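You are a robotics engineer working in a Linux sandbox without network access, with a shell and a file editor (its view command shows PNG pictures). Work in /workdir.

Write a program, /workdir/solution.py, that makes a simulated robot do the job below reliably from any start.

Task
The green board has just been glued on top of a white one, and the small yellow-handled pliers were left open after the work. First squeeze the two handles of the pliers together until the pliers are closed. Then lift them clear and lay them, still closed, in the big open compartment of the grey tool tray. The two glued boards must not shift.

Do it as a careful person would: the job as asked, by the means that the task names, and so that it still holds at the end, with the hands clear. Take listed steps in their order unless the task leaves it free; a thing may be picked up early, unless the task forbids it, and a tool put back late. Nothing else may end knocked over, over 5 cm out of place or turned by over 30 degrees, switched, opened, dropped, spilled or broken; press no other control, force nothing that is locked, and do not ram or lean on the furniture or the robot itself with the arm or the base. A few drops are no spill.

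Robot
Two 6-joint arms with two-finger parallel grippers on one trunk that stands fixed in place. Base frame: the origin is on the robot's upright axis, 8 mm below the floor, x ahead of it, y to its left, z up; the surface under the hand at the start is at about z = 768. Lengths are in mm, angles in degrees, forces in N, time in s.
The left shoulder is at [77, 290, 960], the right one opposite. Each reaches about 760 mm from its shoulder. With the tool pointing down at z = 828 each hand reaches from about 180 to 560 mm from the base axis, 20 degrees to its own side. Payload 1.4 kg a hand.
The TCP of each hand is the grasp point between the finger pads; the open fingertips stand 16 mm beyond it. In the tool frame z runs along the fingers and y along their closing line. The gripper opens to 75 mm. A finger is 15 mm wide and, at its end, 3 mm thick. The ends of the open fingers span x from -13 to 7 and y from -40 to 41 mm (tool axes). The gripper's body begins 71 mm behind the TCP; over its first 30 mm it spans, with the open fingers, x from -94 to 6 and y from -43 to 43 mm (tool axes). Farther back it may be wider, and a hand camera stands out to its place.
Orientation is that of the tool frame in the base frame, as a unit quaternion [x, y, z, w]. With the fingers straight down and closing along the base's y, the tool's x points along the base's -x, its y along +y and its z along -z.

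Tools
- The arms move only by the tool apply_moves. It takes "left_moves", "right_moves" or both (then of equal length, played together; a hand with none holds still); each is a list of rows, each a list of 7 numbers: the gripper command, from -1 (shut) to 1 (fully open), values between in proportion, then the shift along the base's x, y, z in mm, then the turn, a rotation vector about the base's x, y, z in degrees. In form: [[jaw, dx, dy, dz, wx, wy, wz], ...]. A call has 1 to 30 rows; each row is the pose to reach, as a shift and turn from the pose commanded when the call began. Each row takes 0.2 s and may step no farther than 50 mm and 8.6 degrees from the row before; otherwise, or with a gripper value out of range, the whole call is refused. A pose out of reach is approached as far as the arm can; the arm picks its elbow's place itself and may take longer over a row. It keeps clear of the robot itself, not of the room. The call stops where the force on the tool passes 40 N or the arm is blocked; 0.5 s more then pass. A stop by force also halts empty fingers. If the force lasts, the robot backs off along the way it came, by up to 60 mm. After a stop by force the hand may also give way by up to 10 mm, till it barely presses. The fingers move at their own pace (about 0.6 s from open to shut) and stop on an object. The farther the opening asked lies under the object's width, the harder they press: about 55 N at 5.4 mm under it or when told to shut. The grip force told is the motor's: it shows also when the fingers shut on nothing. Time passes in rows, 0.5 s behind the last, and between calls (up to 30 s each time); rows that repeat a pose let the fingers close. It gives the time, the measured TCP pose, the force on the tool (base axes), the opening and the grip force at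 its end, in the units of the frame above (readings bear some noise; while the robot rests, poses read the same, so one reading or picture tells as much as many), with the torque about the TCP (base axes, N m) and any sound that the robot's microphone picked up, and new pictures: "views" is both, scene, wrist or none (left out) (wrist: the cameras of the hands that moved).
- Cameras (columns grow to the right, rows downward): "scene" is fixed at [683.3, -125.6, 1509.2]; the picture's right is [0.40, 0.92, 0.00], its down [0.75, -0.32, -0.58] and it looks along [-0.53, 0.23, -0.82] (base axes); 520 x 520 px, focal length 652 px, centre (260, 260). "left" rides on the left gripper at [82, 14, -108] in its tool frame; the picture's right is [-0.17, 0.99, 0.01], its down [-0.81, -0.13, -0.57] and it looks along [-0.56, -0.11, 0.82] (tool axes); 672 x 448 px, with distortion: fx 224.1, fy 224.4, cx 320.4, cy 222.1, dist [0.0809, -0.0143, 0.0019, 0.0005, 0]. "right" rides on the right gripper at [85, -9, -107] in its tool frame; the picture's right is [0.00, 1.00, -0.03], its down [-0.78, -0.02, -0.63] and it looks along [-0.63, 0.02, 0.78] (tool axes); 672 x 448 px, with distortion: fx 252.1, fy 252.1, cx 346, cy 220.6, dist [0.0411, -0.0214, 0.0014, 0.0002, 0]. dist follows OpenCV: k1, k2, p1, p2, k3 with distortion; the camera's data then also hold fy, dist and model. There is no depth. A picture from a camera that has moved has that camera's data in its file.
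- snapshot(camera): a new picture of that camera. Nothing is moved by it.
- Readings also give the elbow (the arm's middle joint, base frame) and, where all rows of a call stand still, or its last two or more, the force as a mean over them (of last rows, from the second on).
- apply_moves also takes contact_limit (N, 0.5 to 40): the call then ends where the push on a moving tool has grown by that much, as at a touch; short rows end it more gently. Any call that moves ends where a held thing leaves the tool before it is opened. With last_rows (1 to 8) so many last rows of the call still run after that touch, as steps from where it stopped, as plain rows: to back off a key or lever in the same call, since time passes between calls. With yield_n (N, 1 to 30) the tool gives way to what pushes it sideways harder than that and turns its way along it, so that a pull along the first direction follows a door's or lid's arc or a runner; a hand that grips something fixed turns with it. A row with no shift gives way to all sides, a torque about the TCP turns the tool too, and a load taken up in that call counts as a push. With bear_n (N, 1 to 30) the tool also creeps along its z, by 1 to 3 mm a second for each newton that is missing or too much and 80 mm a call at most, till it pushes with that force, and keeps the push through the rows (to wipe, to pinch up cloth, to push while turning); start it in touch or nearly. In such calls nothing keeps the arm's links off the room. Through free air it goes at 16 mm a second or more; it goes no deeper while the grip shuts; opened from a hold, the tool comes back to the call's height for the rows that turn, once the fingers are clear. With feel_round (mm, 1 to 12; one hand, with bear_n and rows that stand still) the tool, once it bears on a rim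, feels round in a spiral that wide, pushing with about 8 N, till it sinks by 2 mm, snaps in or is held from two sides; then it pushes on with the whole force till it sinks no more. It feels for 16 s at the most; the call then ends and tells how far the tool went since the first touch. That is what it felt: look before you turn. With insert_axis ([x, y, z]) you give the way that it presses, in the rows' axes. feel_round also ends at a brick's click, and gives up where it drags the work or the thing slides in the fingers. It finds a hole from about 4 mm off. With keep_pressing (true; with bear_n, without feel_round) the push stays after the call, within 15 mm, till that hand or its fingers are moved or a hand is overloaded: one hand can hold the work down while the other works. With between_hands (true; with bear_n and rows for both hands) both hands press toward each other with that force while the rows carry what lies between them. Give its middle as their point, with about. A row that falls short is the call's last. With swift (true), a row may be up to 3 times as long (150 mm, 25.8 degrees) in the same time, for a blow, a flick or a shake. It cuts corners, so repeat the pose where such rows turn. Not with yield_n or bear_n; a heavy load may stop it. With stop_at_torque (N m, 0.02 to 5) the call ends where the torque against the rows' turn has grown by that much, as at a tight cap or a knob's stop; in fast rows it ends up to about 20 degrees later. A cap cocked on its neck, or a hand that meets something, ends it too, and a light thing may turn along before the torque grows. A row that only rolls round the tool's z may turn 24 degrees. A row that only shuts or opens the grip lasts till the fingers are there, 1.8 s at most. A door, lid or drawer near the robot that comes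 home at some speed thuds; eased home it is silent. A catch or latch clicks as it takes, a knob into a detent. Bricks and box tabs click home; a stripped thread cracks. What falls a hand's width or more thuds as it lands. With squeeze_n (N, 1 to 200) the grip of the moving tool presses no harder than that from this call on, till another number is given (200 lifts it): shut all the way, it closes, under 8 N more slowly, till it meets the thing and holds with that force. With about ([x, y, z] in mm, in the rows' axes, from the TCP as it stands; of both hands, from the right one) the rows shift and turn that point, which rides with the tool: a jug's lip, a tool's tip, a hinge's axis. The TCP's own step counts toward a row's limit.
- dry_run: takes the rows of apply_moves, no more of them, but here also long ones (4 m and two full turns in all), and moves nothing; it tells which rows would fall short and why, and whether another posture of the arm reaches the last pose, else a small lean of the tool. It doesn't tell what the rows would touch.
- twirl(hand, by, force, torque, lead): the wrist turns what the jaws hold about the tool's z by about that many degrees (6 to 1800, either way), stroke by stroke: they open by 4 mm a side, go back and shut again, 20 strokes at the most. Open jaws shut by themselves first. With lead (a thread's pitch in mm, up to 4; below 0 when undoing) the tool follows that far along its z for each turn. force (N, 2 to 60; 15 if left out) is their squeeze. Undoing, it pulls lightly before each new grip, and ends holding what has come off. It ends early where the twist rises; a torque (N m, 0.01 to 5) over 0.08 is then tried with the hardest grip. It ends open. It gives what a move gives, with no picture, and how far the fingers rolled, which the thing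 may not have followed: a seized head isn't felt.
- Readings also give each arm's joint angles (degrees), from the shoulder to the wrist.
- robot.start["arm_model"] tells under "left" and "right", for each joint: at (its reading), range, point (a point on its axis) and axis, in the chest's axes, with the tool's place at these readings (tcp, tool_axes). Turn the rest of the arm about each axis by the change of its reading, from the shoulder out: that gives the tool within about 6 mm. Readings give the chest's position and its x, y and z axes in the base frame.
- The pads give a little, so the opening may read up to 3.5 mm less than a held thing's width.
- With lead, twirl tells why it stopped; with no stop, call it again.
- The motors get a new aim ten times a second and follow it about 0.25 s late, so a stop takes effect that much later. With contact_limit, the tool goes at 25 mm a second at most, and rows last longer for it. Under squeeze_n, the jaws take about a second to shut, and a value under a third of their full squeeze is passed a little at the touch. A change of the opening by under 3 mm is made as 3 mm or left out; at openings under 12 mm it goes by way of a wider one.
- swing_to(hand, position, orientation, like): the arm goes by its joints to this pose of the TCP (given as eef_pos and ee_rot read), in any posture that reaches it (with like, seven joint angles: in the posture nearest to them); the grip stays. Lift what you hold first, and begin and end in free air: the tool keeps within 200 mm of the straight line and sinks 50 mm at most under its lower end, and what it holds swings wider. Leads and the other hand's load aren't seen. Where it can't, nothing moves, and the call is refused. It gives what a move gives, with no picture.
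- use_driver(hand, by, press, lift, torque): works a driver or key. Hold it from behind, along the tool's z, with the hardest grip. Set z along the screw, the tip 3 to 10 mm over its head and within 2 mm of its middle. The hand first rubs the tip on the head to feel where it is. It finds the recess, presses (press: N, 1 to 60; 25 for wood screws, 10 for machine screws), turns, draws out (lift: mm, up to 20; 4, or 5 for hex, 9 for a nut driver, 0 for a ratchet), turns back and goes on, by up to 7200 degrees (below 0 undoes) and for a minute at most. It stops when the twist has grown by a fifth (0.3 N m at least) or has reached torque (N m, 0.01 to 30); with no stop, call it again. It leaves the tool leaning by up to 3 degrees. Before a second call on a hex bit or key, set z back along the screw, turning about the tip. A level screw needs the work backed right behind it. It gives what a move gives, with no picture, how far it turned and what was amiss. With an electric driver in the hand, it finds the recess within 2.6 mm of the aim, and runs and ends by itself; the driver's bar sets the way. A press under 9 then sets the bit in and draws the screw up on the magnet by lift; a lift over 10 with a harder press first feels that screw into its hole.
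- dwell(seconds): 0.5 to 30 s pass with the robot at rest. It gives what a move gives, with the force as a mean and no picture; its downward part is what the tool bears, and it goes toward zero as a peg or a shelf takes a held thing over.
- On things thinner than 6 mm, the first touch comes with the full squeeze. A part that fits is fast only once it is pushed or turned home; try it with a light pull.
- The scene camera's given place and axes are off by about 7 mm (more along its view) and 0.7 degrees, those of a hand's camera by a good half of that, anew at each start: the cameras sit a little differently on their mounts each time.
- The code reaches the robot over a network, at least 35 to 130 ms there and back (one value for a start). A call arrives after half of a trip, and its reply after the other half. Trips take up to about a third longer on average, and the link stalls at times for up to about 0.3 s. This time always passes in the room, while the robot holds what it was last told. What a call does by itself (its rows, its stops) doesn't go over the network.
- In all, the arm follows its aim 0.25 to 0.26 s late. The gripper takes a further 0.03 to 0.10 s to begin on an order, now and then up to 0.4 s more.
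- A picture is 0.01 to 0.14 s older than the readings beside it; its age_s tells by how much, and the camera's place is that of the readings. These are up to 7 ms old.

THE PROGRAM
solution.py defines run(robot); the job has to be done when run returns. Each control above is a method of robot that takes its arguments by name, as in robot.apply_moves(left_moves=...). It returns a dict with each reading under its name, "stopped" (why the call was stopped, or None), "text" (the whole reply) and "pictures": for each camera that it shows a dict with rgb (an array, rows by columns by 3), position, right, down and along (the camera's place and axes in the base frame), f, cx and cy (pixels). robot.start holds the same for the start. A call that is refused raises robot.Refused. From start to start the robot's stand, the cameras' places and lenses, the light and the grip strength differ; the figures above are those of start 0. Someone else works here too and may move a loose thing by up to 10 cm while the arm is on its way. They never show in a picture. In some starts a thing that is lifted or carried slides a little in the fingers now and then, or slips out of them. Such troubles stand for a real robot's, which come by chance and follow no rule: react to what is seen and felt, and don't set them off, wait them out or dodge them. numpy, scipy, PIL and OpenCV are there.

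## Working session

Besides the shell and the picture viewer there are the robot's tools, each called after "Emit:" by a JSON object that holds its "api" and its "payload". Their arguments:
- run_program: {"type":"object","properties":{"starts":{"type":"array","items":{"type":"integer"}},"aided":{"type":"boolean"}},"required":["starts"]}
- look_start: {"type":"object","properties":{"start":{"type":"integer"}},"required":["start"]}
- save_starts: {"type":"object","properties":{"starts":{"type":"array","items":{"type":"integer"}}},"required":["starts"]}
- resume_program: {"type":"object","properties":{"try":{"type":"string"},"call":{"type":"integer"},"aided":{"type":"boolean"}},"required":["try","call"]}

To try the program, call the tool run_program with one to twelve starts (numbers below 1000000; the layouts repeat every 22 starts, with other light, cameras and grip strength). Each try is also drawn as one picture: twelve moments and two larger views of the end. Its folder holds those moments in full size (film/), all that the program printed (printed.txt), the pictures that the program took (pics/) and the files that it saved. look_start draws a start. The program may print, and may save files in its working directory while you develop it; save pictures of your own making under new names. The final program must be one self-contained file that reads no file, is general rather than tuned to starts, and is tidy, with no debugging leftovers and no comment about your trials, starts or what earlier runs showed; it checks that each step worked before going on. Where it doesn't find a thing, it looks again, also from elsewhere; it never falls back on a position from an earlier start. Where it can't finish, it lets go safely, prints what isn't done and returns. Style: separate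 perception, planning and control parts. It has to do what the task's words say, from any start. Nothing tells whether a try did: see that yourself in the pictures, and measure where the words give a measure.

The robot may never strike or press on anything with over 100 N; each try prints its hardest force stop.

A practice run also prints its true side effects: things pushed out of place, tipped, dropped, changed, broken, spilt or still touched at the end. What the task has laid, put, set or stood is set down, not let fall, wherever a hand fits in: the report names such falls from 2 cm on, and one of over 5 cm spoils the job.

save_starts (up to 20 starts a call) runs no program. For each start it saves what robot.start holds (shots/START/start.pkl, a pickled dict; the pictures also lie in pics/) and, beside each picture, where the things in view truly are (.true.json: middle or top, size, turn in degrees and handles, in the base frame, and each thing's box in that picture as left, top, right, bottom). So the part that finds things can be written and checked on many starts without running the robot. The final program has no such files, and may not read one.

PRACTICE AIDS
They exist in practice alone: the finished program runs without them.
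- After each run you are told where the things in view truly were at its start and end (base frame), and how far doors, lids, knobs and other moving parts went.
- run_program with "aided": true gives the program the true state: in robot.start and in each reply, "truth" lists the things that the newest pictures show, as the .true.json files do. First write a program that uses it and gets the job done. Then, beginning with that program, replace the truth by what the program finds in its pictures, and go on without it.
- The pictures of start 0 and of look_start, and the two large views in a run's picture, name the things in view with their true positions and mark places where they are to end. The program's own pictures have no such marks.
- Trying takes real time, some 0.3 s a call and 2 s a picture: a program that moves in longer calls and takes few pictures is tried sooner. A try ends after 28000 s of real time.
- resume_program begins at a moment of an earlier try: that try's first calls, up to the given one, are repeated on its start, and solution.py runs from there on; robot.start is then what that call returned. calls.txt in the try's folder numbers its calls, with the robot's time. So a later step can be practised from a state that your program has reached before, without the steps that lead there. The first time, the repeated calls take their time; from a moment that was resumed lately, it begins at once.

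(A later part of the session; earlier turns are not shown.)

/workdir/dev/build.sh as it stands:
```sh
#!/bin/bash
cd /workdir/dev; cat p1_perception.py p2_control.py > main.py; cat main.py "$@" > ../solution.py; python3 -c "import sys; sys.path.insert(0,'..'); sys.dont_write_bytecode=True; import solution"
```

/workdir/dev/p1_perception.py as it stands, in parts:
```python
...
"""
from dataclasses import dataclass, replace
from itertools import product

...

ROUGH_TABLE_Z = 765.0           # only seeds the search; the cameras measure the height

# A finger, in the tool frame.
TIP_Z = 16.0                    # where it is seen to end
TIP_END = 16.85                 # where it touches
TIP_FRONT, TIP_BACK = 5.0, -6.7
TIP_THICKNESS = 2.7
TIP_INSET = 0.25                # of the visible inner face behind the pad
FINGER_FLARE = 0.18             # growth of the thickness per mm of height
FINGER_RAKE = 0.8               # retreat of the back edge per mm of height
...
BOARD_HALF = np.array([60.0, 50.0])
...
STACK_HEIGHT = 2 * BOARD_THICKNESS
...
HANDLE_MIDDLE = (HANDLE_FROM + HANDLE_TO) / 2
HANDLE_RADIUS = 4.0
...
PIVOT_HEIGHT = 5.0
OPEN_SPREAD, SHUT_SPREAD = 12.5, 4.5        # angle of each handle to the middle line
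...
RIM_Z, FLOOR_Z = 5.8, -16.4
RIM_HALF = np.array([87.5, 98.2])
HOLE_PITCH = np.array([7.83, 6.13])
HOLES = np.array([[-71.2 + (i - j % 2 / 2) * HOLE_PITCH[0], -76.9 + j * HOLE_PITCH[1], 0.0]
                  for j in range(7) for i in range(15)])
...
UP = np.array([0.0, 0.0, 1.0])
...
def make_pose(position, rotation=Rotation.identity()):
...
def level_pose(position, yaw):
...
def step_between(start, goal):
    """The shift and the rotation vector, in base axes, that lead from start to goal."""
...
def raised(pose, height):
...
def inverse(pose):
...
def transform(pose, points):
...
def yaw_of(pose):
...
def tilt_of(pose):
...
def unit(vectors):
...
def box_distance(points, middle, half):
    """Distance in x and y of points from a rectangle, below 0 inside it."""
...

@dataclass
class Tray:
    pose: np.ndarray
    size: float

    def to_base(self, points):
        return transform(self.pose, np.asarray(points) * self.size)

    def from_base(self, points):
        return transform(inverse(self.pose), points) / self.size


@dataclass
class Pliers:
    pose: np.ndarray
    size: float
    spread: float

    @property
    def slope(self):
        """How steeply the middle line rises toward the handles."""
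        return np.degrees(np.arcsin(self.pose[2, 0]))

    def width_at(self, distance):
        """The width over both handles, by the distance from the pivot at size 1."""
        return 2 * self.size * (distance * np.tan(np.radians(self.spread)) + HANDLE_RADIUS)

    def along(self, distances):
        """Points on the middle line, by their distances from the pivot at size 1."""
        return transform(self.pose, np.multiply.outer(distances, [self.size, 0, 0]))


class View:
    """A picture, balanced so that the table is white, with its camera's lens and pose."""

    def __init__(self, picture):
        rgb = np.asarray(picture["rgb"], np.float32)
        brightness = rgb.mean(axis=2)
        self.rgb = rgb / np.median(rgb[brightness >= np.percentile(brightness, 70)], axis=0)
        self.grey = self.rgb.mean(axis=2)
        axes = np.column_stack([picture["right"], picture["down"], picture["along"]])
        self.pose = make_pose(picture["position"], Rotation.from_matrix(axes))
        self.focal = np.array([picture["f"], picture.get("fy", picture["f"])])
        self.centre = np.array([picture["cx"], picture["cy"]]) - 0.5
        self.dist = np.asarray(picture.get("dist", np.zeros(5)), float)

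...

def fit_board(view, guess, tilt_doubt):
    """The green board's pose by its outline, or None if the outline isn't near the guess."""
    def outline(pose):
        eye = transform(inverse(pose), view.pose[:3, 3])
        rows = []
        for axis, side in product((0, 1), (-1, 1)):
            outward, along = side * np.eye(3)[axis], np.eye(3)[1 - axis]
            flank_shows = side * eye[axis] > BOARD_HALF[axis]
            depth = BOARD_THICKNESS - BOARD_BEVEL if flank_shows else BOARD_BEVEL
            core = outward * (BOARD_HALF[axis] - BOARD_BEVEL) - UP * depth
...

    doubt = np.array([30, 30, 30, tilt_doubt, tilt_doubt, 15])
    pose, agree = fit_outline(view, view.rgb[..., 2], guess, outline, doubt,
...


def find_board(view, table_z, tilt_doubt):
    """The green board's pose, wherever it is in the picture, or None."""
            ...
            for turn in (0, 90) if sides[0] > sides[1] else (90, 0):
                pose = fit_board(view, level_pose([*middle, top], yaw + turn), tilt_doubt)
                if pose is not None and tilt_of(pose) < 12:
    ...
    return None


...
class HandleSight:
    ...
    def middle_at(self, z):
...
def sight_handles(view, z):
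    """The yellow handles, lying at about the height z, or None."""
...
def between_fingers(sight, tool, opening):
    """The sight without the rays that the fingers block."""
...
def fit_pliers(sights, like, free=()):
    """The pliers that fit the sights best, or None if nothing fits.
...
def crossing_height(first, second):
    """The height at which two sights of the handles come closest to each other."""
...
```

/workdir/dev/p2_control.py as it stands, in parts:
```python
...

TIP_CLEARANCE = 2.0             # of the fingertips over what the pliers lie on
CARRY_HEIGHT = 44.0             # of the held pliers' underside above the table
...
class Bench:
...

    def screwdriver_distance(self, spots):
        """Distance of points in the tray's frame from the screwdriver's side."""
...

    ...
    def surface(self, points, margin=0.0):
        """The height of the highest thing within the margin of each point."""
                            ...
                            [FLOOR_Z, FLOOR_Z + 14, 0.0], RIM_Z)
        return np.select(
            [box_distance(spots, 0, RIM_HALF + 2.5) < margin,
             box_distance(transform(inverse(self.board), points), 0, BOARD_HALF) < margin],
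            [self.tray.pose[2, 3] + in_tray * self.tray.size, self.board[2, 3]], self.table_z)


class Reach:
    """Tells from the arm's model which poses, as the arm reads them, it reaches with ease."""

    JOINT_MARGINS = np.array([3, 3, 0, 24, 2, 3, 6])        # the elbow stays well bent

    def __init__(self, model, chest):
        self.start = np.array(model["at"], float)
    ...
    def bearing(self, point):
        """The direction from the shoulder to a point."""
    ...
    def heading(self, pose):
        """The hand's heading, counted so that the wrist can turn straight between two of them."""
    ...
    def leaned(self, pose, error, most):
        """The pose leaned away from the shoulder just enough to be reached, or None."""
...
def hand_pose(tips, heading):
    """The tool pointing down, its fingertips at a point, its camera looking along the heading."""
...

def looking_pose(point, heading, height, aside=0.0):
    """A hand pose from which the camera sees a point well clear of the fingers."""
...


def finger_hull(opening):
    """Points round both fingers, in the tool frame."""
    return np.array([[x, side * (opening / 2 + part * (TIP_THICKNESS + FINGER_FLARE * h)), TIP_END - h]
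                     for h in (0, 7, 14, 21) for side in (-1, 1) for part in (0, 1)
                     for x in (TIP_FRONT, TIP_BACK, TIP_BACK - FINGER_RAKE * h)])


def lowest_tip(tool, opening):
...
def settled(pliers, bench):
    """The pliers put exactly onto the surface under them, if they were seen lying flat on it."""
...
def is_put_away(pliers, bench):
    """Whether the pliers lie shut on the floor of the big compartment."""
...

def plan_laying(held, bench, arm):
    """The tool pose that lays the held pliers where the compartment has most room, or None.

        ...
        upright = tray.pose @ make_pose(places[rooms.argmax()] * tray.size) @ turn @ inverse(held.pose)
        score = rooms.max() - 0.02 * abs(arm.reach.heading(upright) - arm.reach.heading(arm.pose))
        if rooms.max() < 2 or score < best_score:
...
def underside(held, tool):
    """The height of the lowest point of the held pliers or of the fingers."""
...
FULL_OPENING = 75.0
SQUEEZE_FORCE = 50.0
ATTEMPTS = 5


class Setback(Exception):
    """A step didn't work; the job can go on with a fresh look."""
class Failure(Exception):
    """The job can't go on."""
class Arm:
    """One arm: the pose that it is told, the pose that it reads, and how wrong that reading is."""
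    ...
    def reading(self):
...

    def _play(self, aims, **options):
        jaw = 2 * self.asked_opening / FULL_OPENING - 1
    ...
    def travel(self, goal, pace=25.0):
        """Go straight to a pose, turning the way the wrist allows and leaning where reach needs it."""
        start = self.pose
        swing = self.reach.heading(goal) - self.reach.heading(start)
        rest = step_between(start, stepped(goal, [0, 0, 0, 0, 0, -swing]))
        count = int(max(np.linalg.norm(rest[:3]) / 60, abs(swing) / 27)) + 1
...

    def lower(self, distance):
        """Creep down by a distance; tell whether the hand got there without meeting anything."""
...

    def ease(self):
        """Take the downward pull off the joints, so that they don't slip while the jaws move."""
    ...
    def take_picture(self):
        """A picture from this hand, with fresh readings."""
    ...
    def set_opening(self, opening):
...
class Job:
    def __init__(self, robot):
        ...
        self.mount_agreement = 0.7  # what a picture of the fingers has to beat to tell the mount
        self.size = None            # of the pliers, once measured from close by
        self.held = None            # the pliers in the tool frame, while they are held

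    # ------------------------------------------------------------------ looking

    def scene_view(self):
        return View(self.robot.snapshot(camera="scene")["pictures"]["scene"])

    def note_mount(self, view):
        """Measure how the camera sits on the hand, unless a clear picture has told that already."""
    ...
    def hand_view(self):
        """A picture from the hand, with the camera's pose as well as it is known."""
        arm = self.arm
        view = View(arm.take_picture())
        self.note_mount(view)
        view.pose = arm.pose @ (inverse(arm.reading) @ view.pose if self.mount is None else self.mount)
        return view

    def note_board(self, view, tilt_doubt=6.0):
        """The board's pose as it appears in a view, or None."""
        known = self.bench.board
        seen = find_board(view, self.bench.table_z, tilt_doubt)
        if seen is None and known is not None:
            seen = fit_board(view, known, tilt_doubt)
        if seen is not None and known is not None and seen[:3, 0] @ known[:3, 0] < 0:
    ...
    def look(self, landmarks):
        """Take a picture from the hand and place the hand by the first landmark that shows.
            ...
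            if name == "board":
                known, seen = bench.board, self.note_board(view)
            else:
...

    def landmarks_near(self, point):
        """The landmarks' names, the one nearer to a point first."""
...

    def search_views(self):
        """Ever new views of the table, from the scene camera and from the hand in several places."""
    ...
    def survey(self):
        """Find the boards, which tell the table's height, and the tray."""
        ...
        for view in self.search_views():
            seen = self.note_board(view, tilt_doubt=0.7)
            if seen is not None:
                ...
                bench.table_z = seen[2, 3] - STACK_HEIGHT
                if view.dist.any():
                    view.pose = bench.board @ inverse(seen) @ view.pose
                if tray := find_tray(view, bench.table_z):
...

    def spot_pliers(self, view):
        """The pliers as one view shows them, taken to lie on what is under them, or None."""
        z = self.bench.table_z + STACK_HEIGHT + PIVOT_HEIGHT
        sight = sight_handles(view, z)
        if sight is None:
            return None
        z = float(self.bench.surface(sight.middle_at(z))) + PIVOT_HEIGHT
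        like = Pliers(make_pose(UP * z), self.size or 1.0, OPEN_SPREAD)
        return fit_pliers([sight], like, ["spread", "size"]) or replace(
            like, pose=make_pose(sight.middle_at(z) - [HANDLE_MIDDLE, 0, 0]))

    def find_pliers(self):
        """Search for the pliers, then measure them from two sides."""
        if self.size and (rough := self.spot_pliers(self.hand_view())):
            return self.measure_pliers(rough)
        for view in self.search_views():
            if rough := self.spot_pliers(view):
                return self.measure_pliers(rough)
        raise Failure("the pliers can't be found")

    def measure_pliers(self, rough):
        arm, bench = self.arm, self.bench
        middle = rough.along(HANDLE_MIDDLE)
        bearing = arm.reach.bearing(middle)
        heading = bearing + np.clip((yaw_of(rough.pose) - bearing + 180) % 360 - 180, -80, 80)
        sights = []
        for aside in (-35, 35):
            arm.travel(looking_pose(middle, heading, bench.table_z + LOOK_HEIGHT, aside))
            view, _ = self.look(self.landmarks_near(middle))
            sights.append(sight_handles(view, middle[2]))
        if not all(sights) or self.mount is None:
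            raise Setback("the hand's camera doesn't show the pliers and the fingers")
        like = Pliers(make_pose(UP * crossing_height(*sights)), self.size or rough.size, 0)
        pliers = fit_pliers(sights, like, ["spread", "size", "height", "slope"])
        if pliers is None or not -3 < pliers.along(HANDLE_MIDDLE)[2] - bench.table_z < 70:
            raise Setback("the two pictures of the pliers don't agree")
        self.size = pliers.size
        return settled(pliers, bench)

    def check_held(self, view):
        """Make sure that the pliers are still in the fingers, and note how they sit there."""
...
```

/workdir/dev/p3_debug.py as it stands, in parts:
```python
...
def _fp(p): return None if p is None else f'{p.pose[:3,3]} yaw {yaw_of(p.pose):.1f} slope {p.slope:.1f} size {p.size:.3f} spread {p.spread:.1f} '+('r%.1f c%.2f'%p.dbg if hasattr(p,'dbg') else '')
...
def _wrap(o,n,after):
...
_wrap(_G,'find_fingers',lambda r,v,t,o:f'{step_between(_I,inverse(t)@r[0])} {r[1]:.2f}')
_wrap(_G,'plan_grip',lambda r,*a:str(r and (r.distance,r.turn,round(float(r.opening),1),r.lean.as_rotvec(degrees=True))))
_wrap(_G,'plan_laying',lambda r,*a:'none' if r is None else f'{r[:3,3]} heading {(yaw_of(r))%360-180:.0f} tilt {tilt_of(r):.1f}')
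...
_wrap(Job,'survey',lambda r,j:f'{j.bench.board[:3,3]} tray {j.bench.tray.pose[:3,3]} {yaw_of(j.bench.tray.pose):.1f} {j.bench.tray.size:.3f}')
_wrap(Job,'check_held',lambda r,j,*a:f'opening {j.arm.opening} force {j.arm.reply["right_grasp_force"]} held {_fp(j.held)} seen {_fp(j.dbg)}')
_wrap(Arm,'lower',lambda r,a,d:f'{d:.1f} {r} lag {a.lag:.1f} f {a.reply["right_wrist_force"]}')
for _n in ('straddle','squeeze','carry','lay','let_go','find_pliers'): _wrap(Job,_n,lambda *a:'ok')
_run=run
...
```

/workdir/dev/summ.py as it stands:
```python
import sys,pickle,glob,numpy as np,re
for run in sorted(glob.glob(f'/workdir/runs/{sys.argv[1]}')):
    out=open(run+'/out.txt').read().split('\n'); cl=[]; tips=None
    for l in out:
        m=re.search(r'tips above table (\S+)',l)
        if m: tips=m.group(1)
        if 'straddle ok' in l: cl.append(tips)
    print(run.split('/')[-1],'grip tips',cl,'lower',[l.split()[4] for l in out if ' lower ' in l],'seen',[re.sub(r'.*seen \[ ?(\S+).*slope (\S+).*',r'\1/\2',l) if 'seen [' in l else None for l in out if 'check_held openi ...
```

View /tmp/a.png

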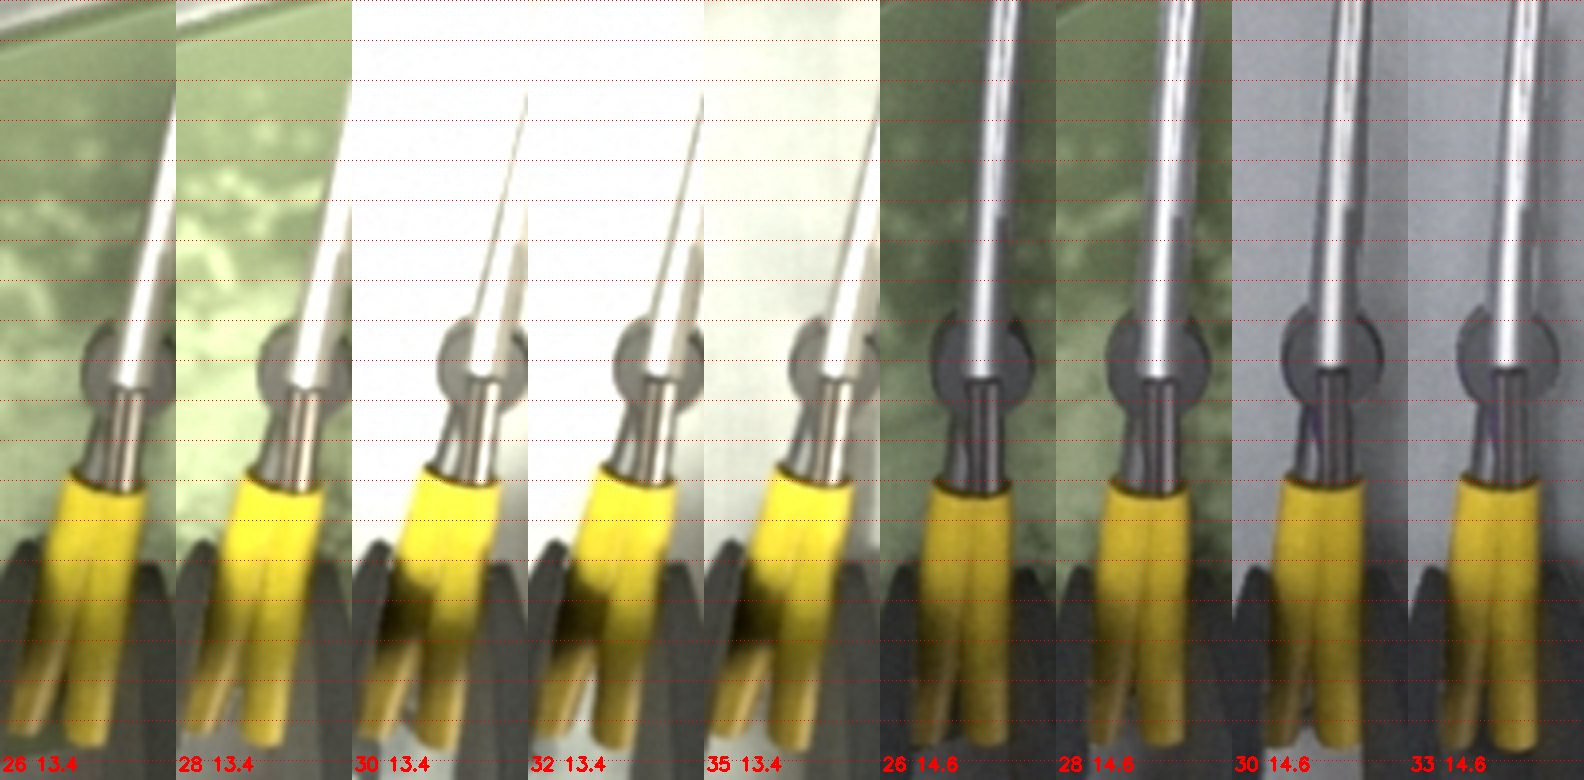

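```bash
cd /workdir/dev && cp p2_control.py /tmp/p2_v1.py && python3 - <<'E'
c=open('p2_control.py').read()
def sub(a,b,new):
    global c
    i=c.index(a); j=c.index(b,i) if b else len(c); c=c[:i]+new+c[j:]
sub("TIP_CLEARANCE = 2.0","@dataclass\nclass Bench",'''TIP_CLEARANCE = 2.0             # the fingers' least distance from the green board's top
BOARD_MARGIN = 4.0              # and from its sides
DEEPEST_GRIP = 8.0              # of the fingertips below the handles' axis
STEEPEST_HAND = 18.0            # how far the hand tilts to follow the pliers
LIFT_HEIGHT = 50.0
CARRY_HEIGHT = 44.0             # of the held pliers' underside above the table, over the tray
LOOK_HEIGHT = 95.0              # of the fingertips above the table


''')
sub("    def screwdriver_distance(","    def screwdriver_distance(",'''    def board_distance(self, points):
        return box_distance(transform(inverse(self.board), points), 0, BOARD_HALF)

    def tray_distance(self, points):
        return box_distance(self.tray.from_base(points), 0, RIM_HALF + RIM_WIDTH / 2)

    def landmarks_near(self, point):
        """The names of the things that the hand places itself by, the better one first."""
        by_board = self.board_distance(point) < self.tray_distance(point) + 50
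        return ["board", "tray"] if by_board else ["tray", "board"]

''')
sub("        return np.select(\n            [box_distance(spots, 0, RIM_HALF + 2.5)","class Reach",'''        return np.select(
            [self.tray_distance(points) < margin, self.board_distance(points) < margin],
            [self.tray.pose[2, 3] + in_tray * self.tray.size, self.board[2, 3]], self.table_z)

    def room_under(self, points, margin):
        """How far finger points may sink. They may touch anything but the glued boards."""
        over_board = np.where(self.board_distance(points) < BOARD_MARGIN,
                              self.board[2, 3] + TIP_CLEARANCE, -np.inf)
        return np.min(points[:, 2] - np.maximum(self.surface(points, margin), over_board))


''')
sub("def looking_pose(","def finger_hull(",'''def plan_looking(pliers, bench, arm, baseline):
    """Two hand poses from which the camera looks along the pliers, past the fingers."""
    middle = [*pliers.along(HANDLE_MIDDLE)[:2], bench.table_z + LOOK_HEIGHT]

    def poses(heading):
        return [hand_pose(transform(level_pose(middle, heading), [-22, aside, 0]), heading)
                for aside in (-baseline / 2, baseline / 2)]

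    pairs = sorted((poses(yaw_of(pliers.pose) + turn) for turn in (0, 180)),
                   key=lambda pair: abs(arm.swing_to(pair[0])))
    return next((pair for pair in pairs
                 if all(arm.reach.leaned(pose, arm.error, 24) is not None for pose in pair)),
                poses(arm.reach.bearing(middle)))


''')
c=c.replace("for h in (0, 7, 14, 21) for side","for h in range(0, 29, 4) for side")
sub("@dataclass\nclass Grip","def plan_laying(",'''@dataclass
class Grip:
    """A place for the fingers at the handles."""
    distance: float             # from the pivot, at size 1
    opening: float
    play: float                 # how far the hand may be off to a side
    tool: np.ndarray            # the tool's pose in the pliers' frame


def pose_at_handles(pliers, arm, distance, turn, most_lean):
    """The tool's pose with its fingertips level with the handles' axis, or None if out of reach.

    turn is 0 with the camera over the nose, 180 with it over the handles' ends.
    """
    slope = np.clip(pliers.slope, -STEEPEST_HAND, STEEPEST_HAND)
    line = make_pose(pliers.along(distance),
                     Rotation.from_euler("ZY", [yaw_of(pliers.pose), -slope], degrees=True))
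    pose = arm.reach.leaned(line @ hand_pose([0, 0, 0], turn), arm.error, most_lean)
    if pose is not None:
        pose[:3, 3] += line[:3, 3] - transform(pose, [0, 0, TIP_END])
    return pose


def plan_grip(pliers, bench, arm, distances):
    """The best grip for which the arm reaches and the fingers have room, or None."""
    for most_lean, (play, margin), turn, distance in product(
            (0, 15), ((11, 4), (6, 3), (3.5, 0)), (0, 180), distances):
        pose = pose_at_handles(pliers, arm, distance, turn, most_lean)
        if pose is None:
            continue
        opening = pliers.width_at(distance + PAD_REACH) + 2 * play
        depth = min(bench.room_under(transform(pose, finger_hull(opening)), margin), DEEPEST_GRIP)
        if depth > 2:
            return Grip(distance, opening, play, inverse(pliers.pose) @ raised(pose, -depth))
    return None


def plan_pull(pliers, bench, arm):
    """How shut fingertips, set on the handles, draw them off a wall: a grip and a shift, or None."""
    offsets, across = np.arange(-60, 61), pliers.pose[:3, 1]
    for most_lean, distance, turn in product((0, 24), (40, 30, 50), (0, 180)):
        pose = pose_at_handles(pliers, arm, distance, turn, most_lean)
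        if pose is None:
            continue
        middle = pliers.along(distance)
        walls = offsets[bench.surface(middle + np.outer(offsets, across)) > middle[2]]
        shift = (walls[walls < 0].max(initial=-60) + walls[walls >= 0].min(initial=60)) / 2
        pose = raised(pose, HANDLE_RADIUS * pliers.size)
        if abs(shift) > 2 and bench.room_under(transform(pose, finger_hull(0)), -2) > 0:
            return Grip(distance, 0.0, 3.0, inverse(pliers.pose) @ pose), across * np.clip(shift, -16, 16)
    return None


''')
c=c.replace("abs(arm.reach.heading(upright) - arm.reach.heading(arm.pose))","abs(arm.swing_to(upright))")
c=c.replace("        swing = self.reach.heading(goal) - self.reach.heading(start)\n","        swing = self.swing_to(goal)\n")
c=c.replace("swing_to","turn_to")
c=c.replace('''    def _play(self, aims''','''    def turn_to(self, pose):
        """The turn about the upright that leads to a pose the way the wrist allows."""
        return self.reach.heading(pose) - self.reach.heading(self.pose)

    def _play(self, aims''')
c=c.replace("ATTEMPTS = 5\n","TOUCH_LAG = 11.0                # the hand trails its aim by less than this in free air\nATTEMPTS = 10\n")
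sub("    def lower(self","    def ease(",'''    def creep(self, shift, least_step):
        """Make a shift in ever smaller steps; tell whether the hand got there unhindered."""
        direction, goal = unit(shift), self.reading[:3, 3] + shift
        while (rest := (goal - self.reading[:3, 3]) @ direction) > least_step:
            if (self.aim - self.reading)[:3, 3] @ direction > TOUCH_LAG:
                return False
            self.shift(np.r_[direction * np.clip((rest - 1) / 2, least_step, 3), 0, 0, 0], pace=2)
        return True

''')
sub("        self.size = None ","\n    # ---------","""        self.held = None            # the pliers in the tool frame, while they are held
        self.held_width = None
        self.setbacks = 0
""")
sub("    def scene_view(","    def note_mount(",'''    def scene_view(self):
        return View(self.robot.snapshot(camera="scene")["pictures"]["scene"], SCENE_TILT_DOUBT)

''')
c=c.replace("View(arm.take_picture())","View(arm.take_picture(), HAND_TILT_DOUBT)")
c=c.replace("def note_board(self, view, tilt_doubt=6.0):","def note_board(self, view):").replace("self.bench.table_z, tilt_doubt)","self.bench.table_z)").replace("fit_board(view, known, tilt_doubt)","fit_board(view, known)")
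i=c.rindex("    def landmarks_near("); j=c.index("    def search_views("); c=c[:i]+c[j:]
c=c.replace("self.note_board(view, tilt_doubt=0.7)","self.note_board(view)").replace("""                if view.dist.any():
                    view.pose =""","""                view.pose =""")
sub("    def spot_pliers(",None,'''    def spot_pliers(self, view):
        """The pliers as one view shows them, taken to lie on what is under them, or None."""
        z = self.bench.table_z + STACK_HEIGHT + PIVOT_HEIGHT
        sight = sight_handles(view, z)
        if sight is None:
            return None
        z = float(self.bench.surface(sight.middle_at(z))) + PIVOT_HEIGHT
        like = Pliers(make_pose(sight.middle_at(z) - [HANDLE_MIDDLE, 0, 0]), 1.0, OPEN_SPREAD)
        return fit_pliers([sight], like, ["spread", "size"]) or like

    def measure_pliers(self, rough):
        """The pliers as two pictures from close by show them, or None."""
        arm, bench = self.arm, self.bench
        middle = rough.along(HANDLE_MIDDLE)
        sights = []
        for pose in plan_looking(rough, bench, arm, baseline=(70, 50, 90)[self.setbacks % 3]):
            arm.travel(pose)
            view, _ = self.look(bench.landmarks_near(middle))
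            sights.append(sight_handles(view, middle[2]))
        if not all(sights) or self.mount is None:
            return None
        like = replace(rough, pose=make_pose(UP * crossing_height(*sights)))
        pliers = fit_pliers(sights, like, ["spread", "size", "height", "slope"])
        if pliers is None or not -3 < pliers.along(HANDLE_MIDDLE)[2] - bench.table_z < 70:
            return None
        return settled(pliers, bench)

    def find_pliers(self):
        """Search for the pliers from ever new places till they can be measured."""
        for view in chain([self.hand_view()], self.search_views()):
            rough = self.spot_pliers(view)
            if rough and (pliers := self.measure_pliers(rough)):
                return pliers
        raise Failure("the pliers can't be found")

    def pliers_at_fingers(self, view, like, free):
        """The pliers as a view from the hand shows them between the fingers, or None."""
        sight = sight_handles(view, like.along(HANDLE_MIDDLE)[2])
        return sight and fit_pliers([between_fingers(sight, self.arm.pose, self.arm.opening)],
                                    like, free)

    def check_held(self, view):
        """Make sure that the pliers are still in the fingers, and note it if they have slid."""
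        arm = self.arm
        if arm.opening < self.held_width - HANDLE_RADIUS:
            raise Setback("the pliers slipped")
        like = replace(self.held, pose=arm.pose @ self.held.pose)
        seen = self.pliers_at_fingers(view, like, ["slope"])
        if seen and 7 < np.abs(step_between(like.pose, seen.pose)).max() < 60:
            self.held = replace(seen, pose=inverse(arm.pose) @ seen.pose)

    # ------------------------------------------------------------------- acting

    def rise(self, height):
        """Go straight up till the fingertips are at least this high above the table."""
        missing = self.bench.table_z + height + TIP_END - self.arm.pose[2, 3]
        if missing > TOUCH_LAG:
            self.arm.travel(raised(self.arm.pose, missing), pace=12)

    def approach(self, pliers, grip):
        """Bring the fingers down to the grip, looking after each stage; give the pliers as last seen."""
        arm, bench = self.arm, self.bench
        landmarks = bench.landmarks_near(pliers.along(grip.distance))[:1]
        goal = pliers.pose @ grip.tool
        above = bench.table_z + STACK_HEIGHT + 45 - lowest_tip(goal, grip.opening)
        arm.asked_opening = grip.opening
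        arm.travel(raised(goal, above + 20))
        arm.travel(raised(goal, above), pace=10)
        touched = False
        for _ in range(12):
            view, _ = self.look(landmarks)
            if grip.opening > 0:
                seen = self.pliers_at_fingers(view, pliers, ["spread", "size"])
                if not seen or np.abs(step_between(pliers.pose, seen.pose)).max() > 8:
                    raise Setback("the pliers aren't where they were")
                pliers = seen
            goal = pliers.pose @ grip.tool
            miss = step_between(arm.pose, goal)
            height = lowest_tip(arm.pose, grip.opening) - lowest_tip(goal, grip.opening)
            ahead, aside = np.abs(miss[:2] @ goal[:2, :2])
            lined_up = ahead < 5 and aside < min(grip.play - 1, 4) and np.abs(miss[3:]).max() < 3
            if height > 16:
                arm.shift(miss + np.r_[UP * max(height - 25, 11), 0, 0, 0], pace=5)
            elif lined_up and -0.9 < height < (3.5 if touched else 0.8):
                return pliers
            elif lined_up and height > 0 and not touched:
                touched = not arm.creep(-UP * height, least_step=0.4)
                arm.ease()
            else:
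                arm.shift(np.r_[UP * (40 - height), 0, 0, 0])
                touched = False
        raise Setback("the hand doesn't settle at the handles")

    def pull_free(self, pliers):
        """Draw the pliers away from a wall, so that the fingers have room beside them."""
        plan = plan_pull(pliers, self.bench, self.arm)
        if plan is None:
            raise Setback("the fingers can't get at the handles")
        grip, shift = plan
        self.approach(pliers, grip)
        self.arm.creep(-UP * 2 * HANDLE_RADIUS, least_step=1.0)
        self.arm.creep(shift, least_step=1.0)

    def squeeze(self, pliers, grip):
        """Shut the fingers on the handles and make sure that the pliers closed."""
        arm = self.arm
        shut = replace(self.approach(pliers, grip), spread=SHUT_SPREAD)
        arm.set_opening(0.0)
        excess = arm.opening - shut.width_at(grip.distance + PAD_REACH)
        if not -5 < excess < 0.8:
            arm.set_opening(grip.opening)
            raise Setback("the pliers didn't close" if excess > 0 else "the fingers missed the handles")
        self.held, self.held_width = replace(shut, pose=inverse(arm.pose) @ shut.pose), arm.opening

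    def lift(self):
        arm = self.arm
        arm.travel(raised(arm.pose, LIFT_HEIGHT), pace=5)
        self.check_held(self.look(self.bench.landmarks_near(arm.pose[:3, 3]))[0])

    def carry(self):
        """Take the pliers over the big compartment; give the tool pose that lays them there."""
        arm, bench = self.arm, self.bench
        detours = iter([[0, -40, 30], [-40, 40, 30], [0, -110, 50]])
        tray_seen = True
        for _ in range(8):
            goal = plan_laying(self.held, bench, arm)
            if goal is None:
                raise Setback("the arm doesn't reach a free place in the compartment")
            if tray_seen and np.linalg.norm(step_between(arm.pose, goal)[[0, 1, 5]]) < 18:
                return goal
            aloft = raised(goal, bench.table_z + CARRY_HEIGHT - underside(self.held, goal))
            if not tray_seen:
                aloft[:3, 3] += next(detours, 0)
            arm.travel(aloft, pace=15)
            view, tray_seen = self.look(["tray"])
            self.check_held(view)
        raise Setback("the hand doesn't settle over the compartment")

    def lay(self, goal):
        """Bring the pliers down to the compartment's floor and leave them there."""
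        arm = self.arm
        for height in (30, 12):
            arm.shift(step_between(arm.pose, raised(goal, height)), pace=5)
        self.check_held(self.hand_view())
        self.set_down()

    def set_down(self):
        """Lower the held pliers till they rest on what is under them, and open the fingers."""
        arm, held, self.held = self.arm, self.held, None
        if held is None or arm.opening < HANDLE_RADIUS:
            return
        try:
            arm.creep(UP * (self.bench.table_z - underside(held, arm.pose) - 3), least_step=1.0)
            arm.ease()
        finally:
            arm.set_opening(arm.opening + 14)

    def perform(self):
        """Do the job; return only when a fresh look shows that it is done."""
        self.note_mount(View(self.robot.start["pictures"]["right"], HAND_TILT_DOUBT))
        left = Arm(self.robot, "left")
        left.travel(hand_pose([270, 370, left.pose[2, 3]], 0), pace=35)
        self.survey()
        laid = False
        for _ in range(ATTEMPTS):
            try:
                self.rise(LOOK_HEIGHT)
                self.arm.set_opening(FULL_OPENING)
                pliers = self.find_pliers()
                grip = plan_grip(pliers, self.bench, self.arm,
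                                 np.roll(GRIP_DISTANCES, -(self.setbacks // 2)))
                if is_put_away(pliers, self.bench) and (laid or grip is None):
                    return
                laid = False
                if grip is None:
                    self.pull_free(pliers)
                    continue
                self.squeeze(pliers, grip)
                self.lift()
                self.lay(self.carry())
                laid = True
            except Setback as setback:
                print(f"Trying again: {setback}.")
                self.setbacks += 1
                with suppress(Setback):
                    self.set_down()
        raise Failure("too many attempts went wrong")

    def withdraw(self):
        """Leave the hand empty and clear of everything."""
        with suppress(Setback, self.robot.Refused):
            self.set_down()
        with suppress(Setback, self.robot.Refused):
            self.rise(LOOK_HEIGHT + 40)


def run(robot):
    job = Job(robot)
    try:
        job.perform()
        print("Done: the pliers lie closed in the tray's big compartment.")
    except (Failure, Setback, robot.Refused) as reason:
        print(f"Not done: the pliers don't lie closed in the tray, because {reason}.")
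    finally:
        job.withdraw()
''')
c=c.replace("DEEPEST_GRIP = 8.0 ","GRIP_DISTANCES = (36, 44, 29, 52, 23)       # from the pivot, the best first\nDEEPEST_GRIP = 8.0 ")
open('p2_control.py','w').write(c)
p=open('p1_perception.py').read()
p=p.replace("from dataclasses import","from contextlib import suppress\nfrom dataclasses import").replace("from itertools import product","from itertools import chain, product")
p=p.replace("RIM_HALF = np.array([87.5, 98.2])\n","RIM_HALF = np.array([87.5, 98.2])\nRIM_WIDTH = 5.0\n")
p=p.replace("TIP_THICKNESS = 2.7\n","TIP_THICKNESS = 2.7\nPAD_REACH = 9.0                 # of the pad's back edge behind the TCP, at the handles' height\n")
p=p.replace("measure the height\n","measure the height\nSCENE_TILT_DOUBT, HAND_TILT_DOUBT = 0.7, 6.0        # how far the cameras' given axes are off\n")
p=p.replace("    def __init__(self, picture):\n","    def __init__(self, picture, tilt_doubt):\n        self.tilt_doubt = tilt_doubt\n")
p=p.replace("def fit_board(view, guess, tilt_doubt):","def fit_board(view, guess):").replace("30, tilt_doubt, tilt_doubt, 15]","30, view.tilt_doubt, view.tilt_doubt, 15]").replace("def find_board(view, table_z, tilt_doubt):","def find_board(view, table_z):").replace("yaw + turn), tilt_doubt)","yaw + turn))")
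open('p1_perception.py','w').write(p)
d=open('p3_debug.py').read()
i=d.index("_wrap(_G,'plan_grip'"); j=d.index("\n",i)
d=d[:i]+"_wrap(_G,'plan_grip',lambda r,*a:str(r and (int(r.distance),round(float(r.opening),1),r.play,transform(r.tool,[0,0,TIP_END]),round(yaw_of(r.tool)),round(tilt_of(r.tool)))))\n_wrap(_G,'plan_pull',lambda r,*a:str(r and (r[0].distance,r[1])))"+d[j:]
d=d.replace(" seen {_fp(j.dbg)}","").replace("_wrap(Arm,'lower',lambda r,a,d:f'{d:.1f} {r}","_wrap(Arm,'creep',lambda r,a,d:f'{d} {r}")
d=d.replace("('straddle','squeeze','carry','lay','let_go','find_pliers')","('approach','squeeze','lift','carry','lay','pull_free','find_pliers')")
open('p3_debug.py','w').write(d)
s=open('summ.py').read()
s=s.replace("straddle ok","approach ok"); s=s[:s.index("    print(run")]+"    print(run.split('/')[-1],'grip tips',cl,'creep',[l.split(' lag')[0][-5:].strip()[0] for l in out if ' creep ' in l],[l[:90] for l in out if ('RAISED' in l and 'approach' not in l) or 'Error' in l],out[-2].split(']')[0])\n"
open('summ.py','w').write(s)
E
./build.sh p3_debug.py; sed -n '25,31p' ../runs/012_start39/calls.txt | cut -c1-150
```

```text
25 34.4 s apply_moves
26 35.1 s apply_moves
27 40.8 s apply_moves
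28 42.1 s apply_moves
29 43.7 s apply_moves
30 44.4 s apply_moves
31 47.0 s apply_moves
```

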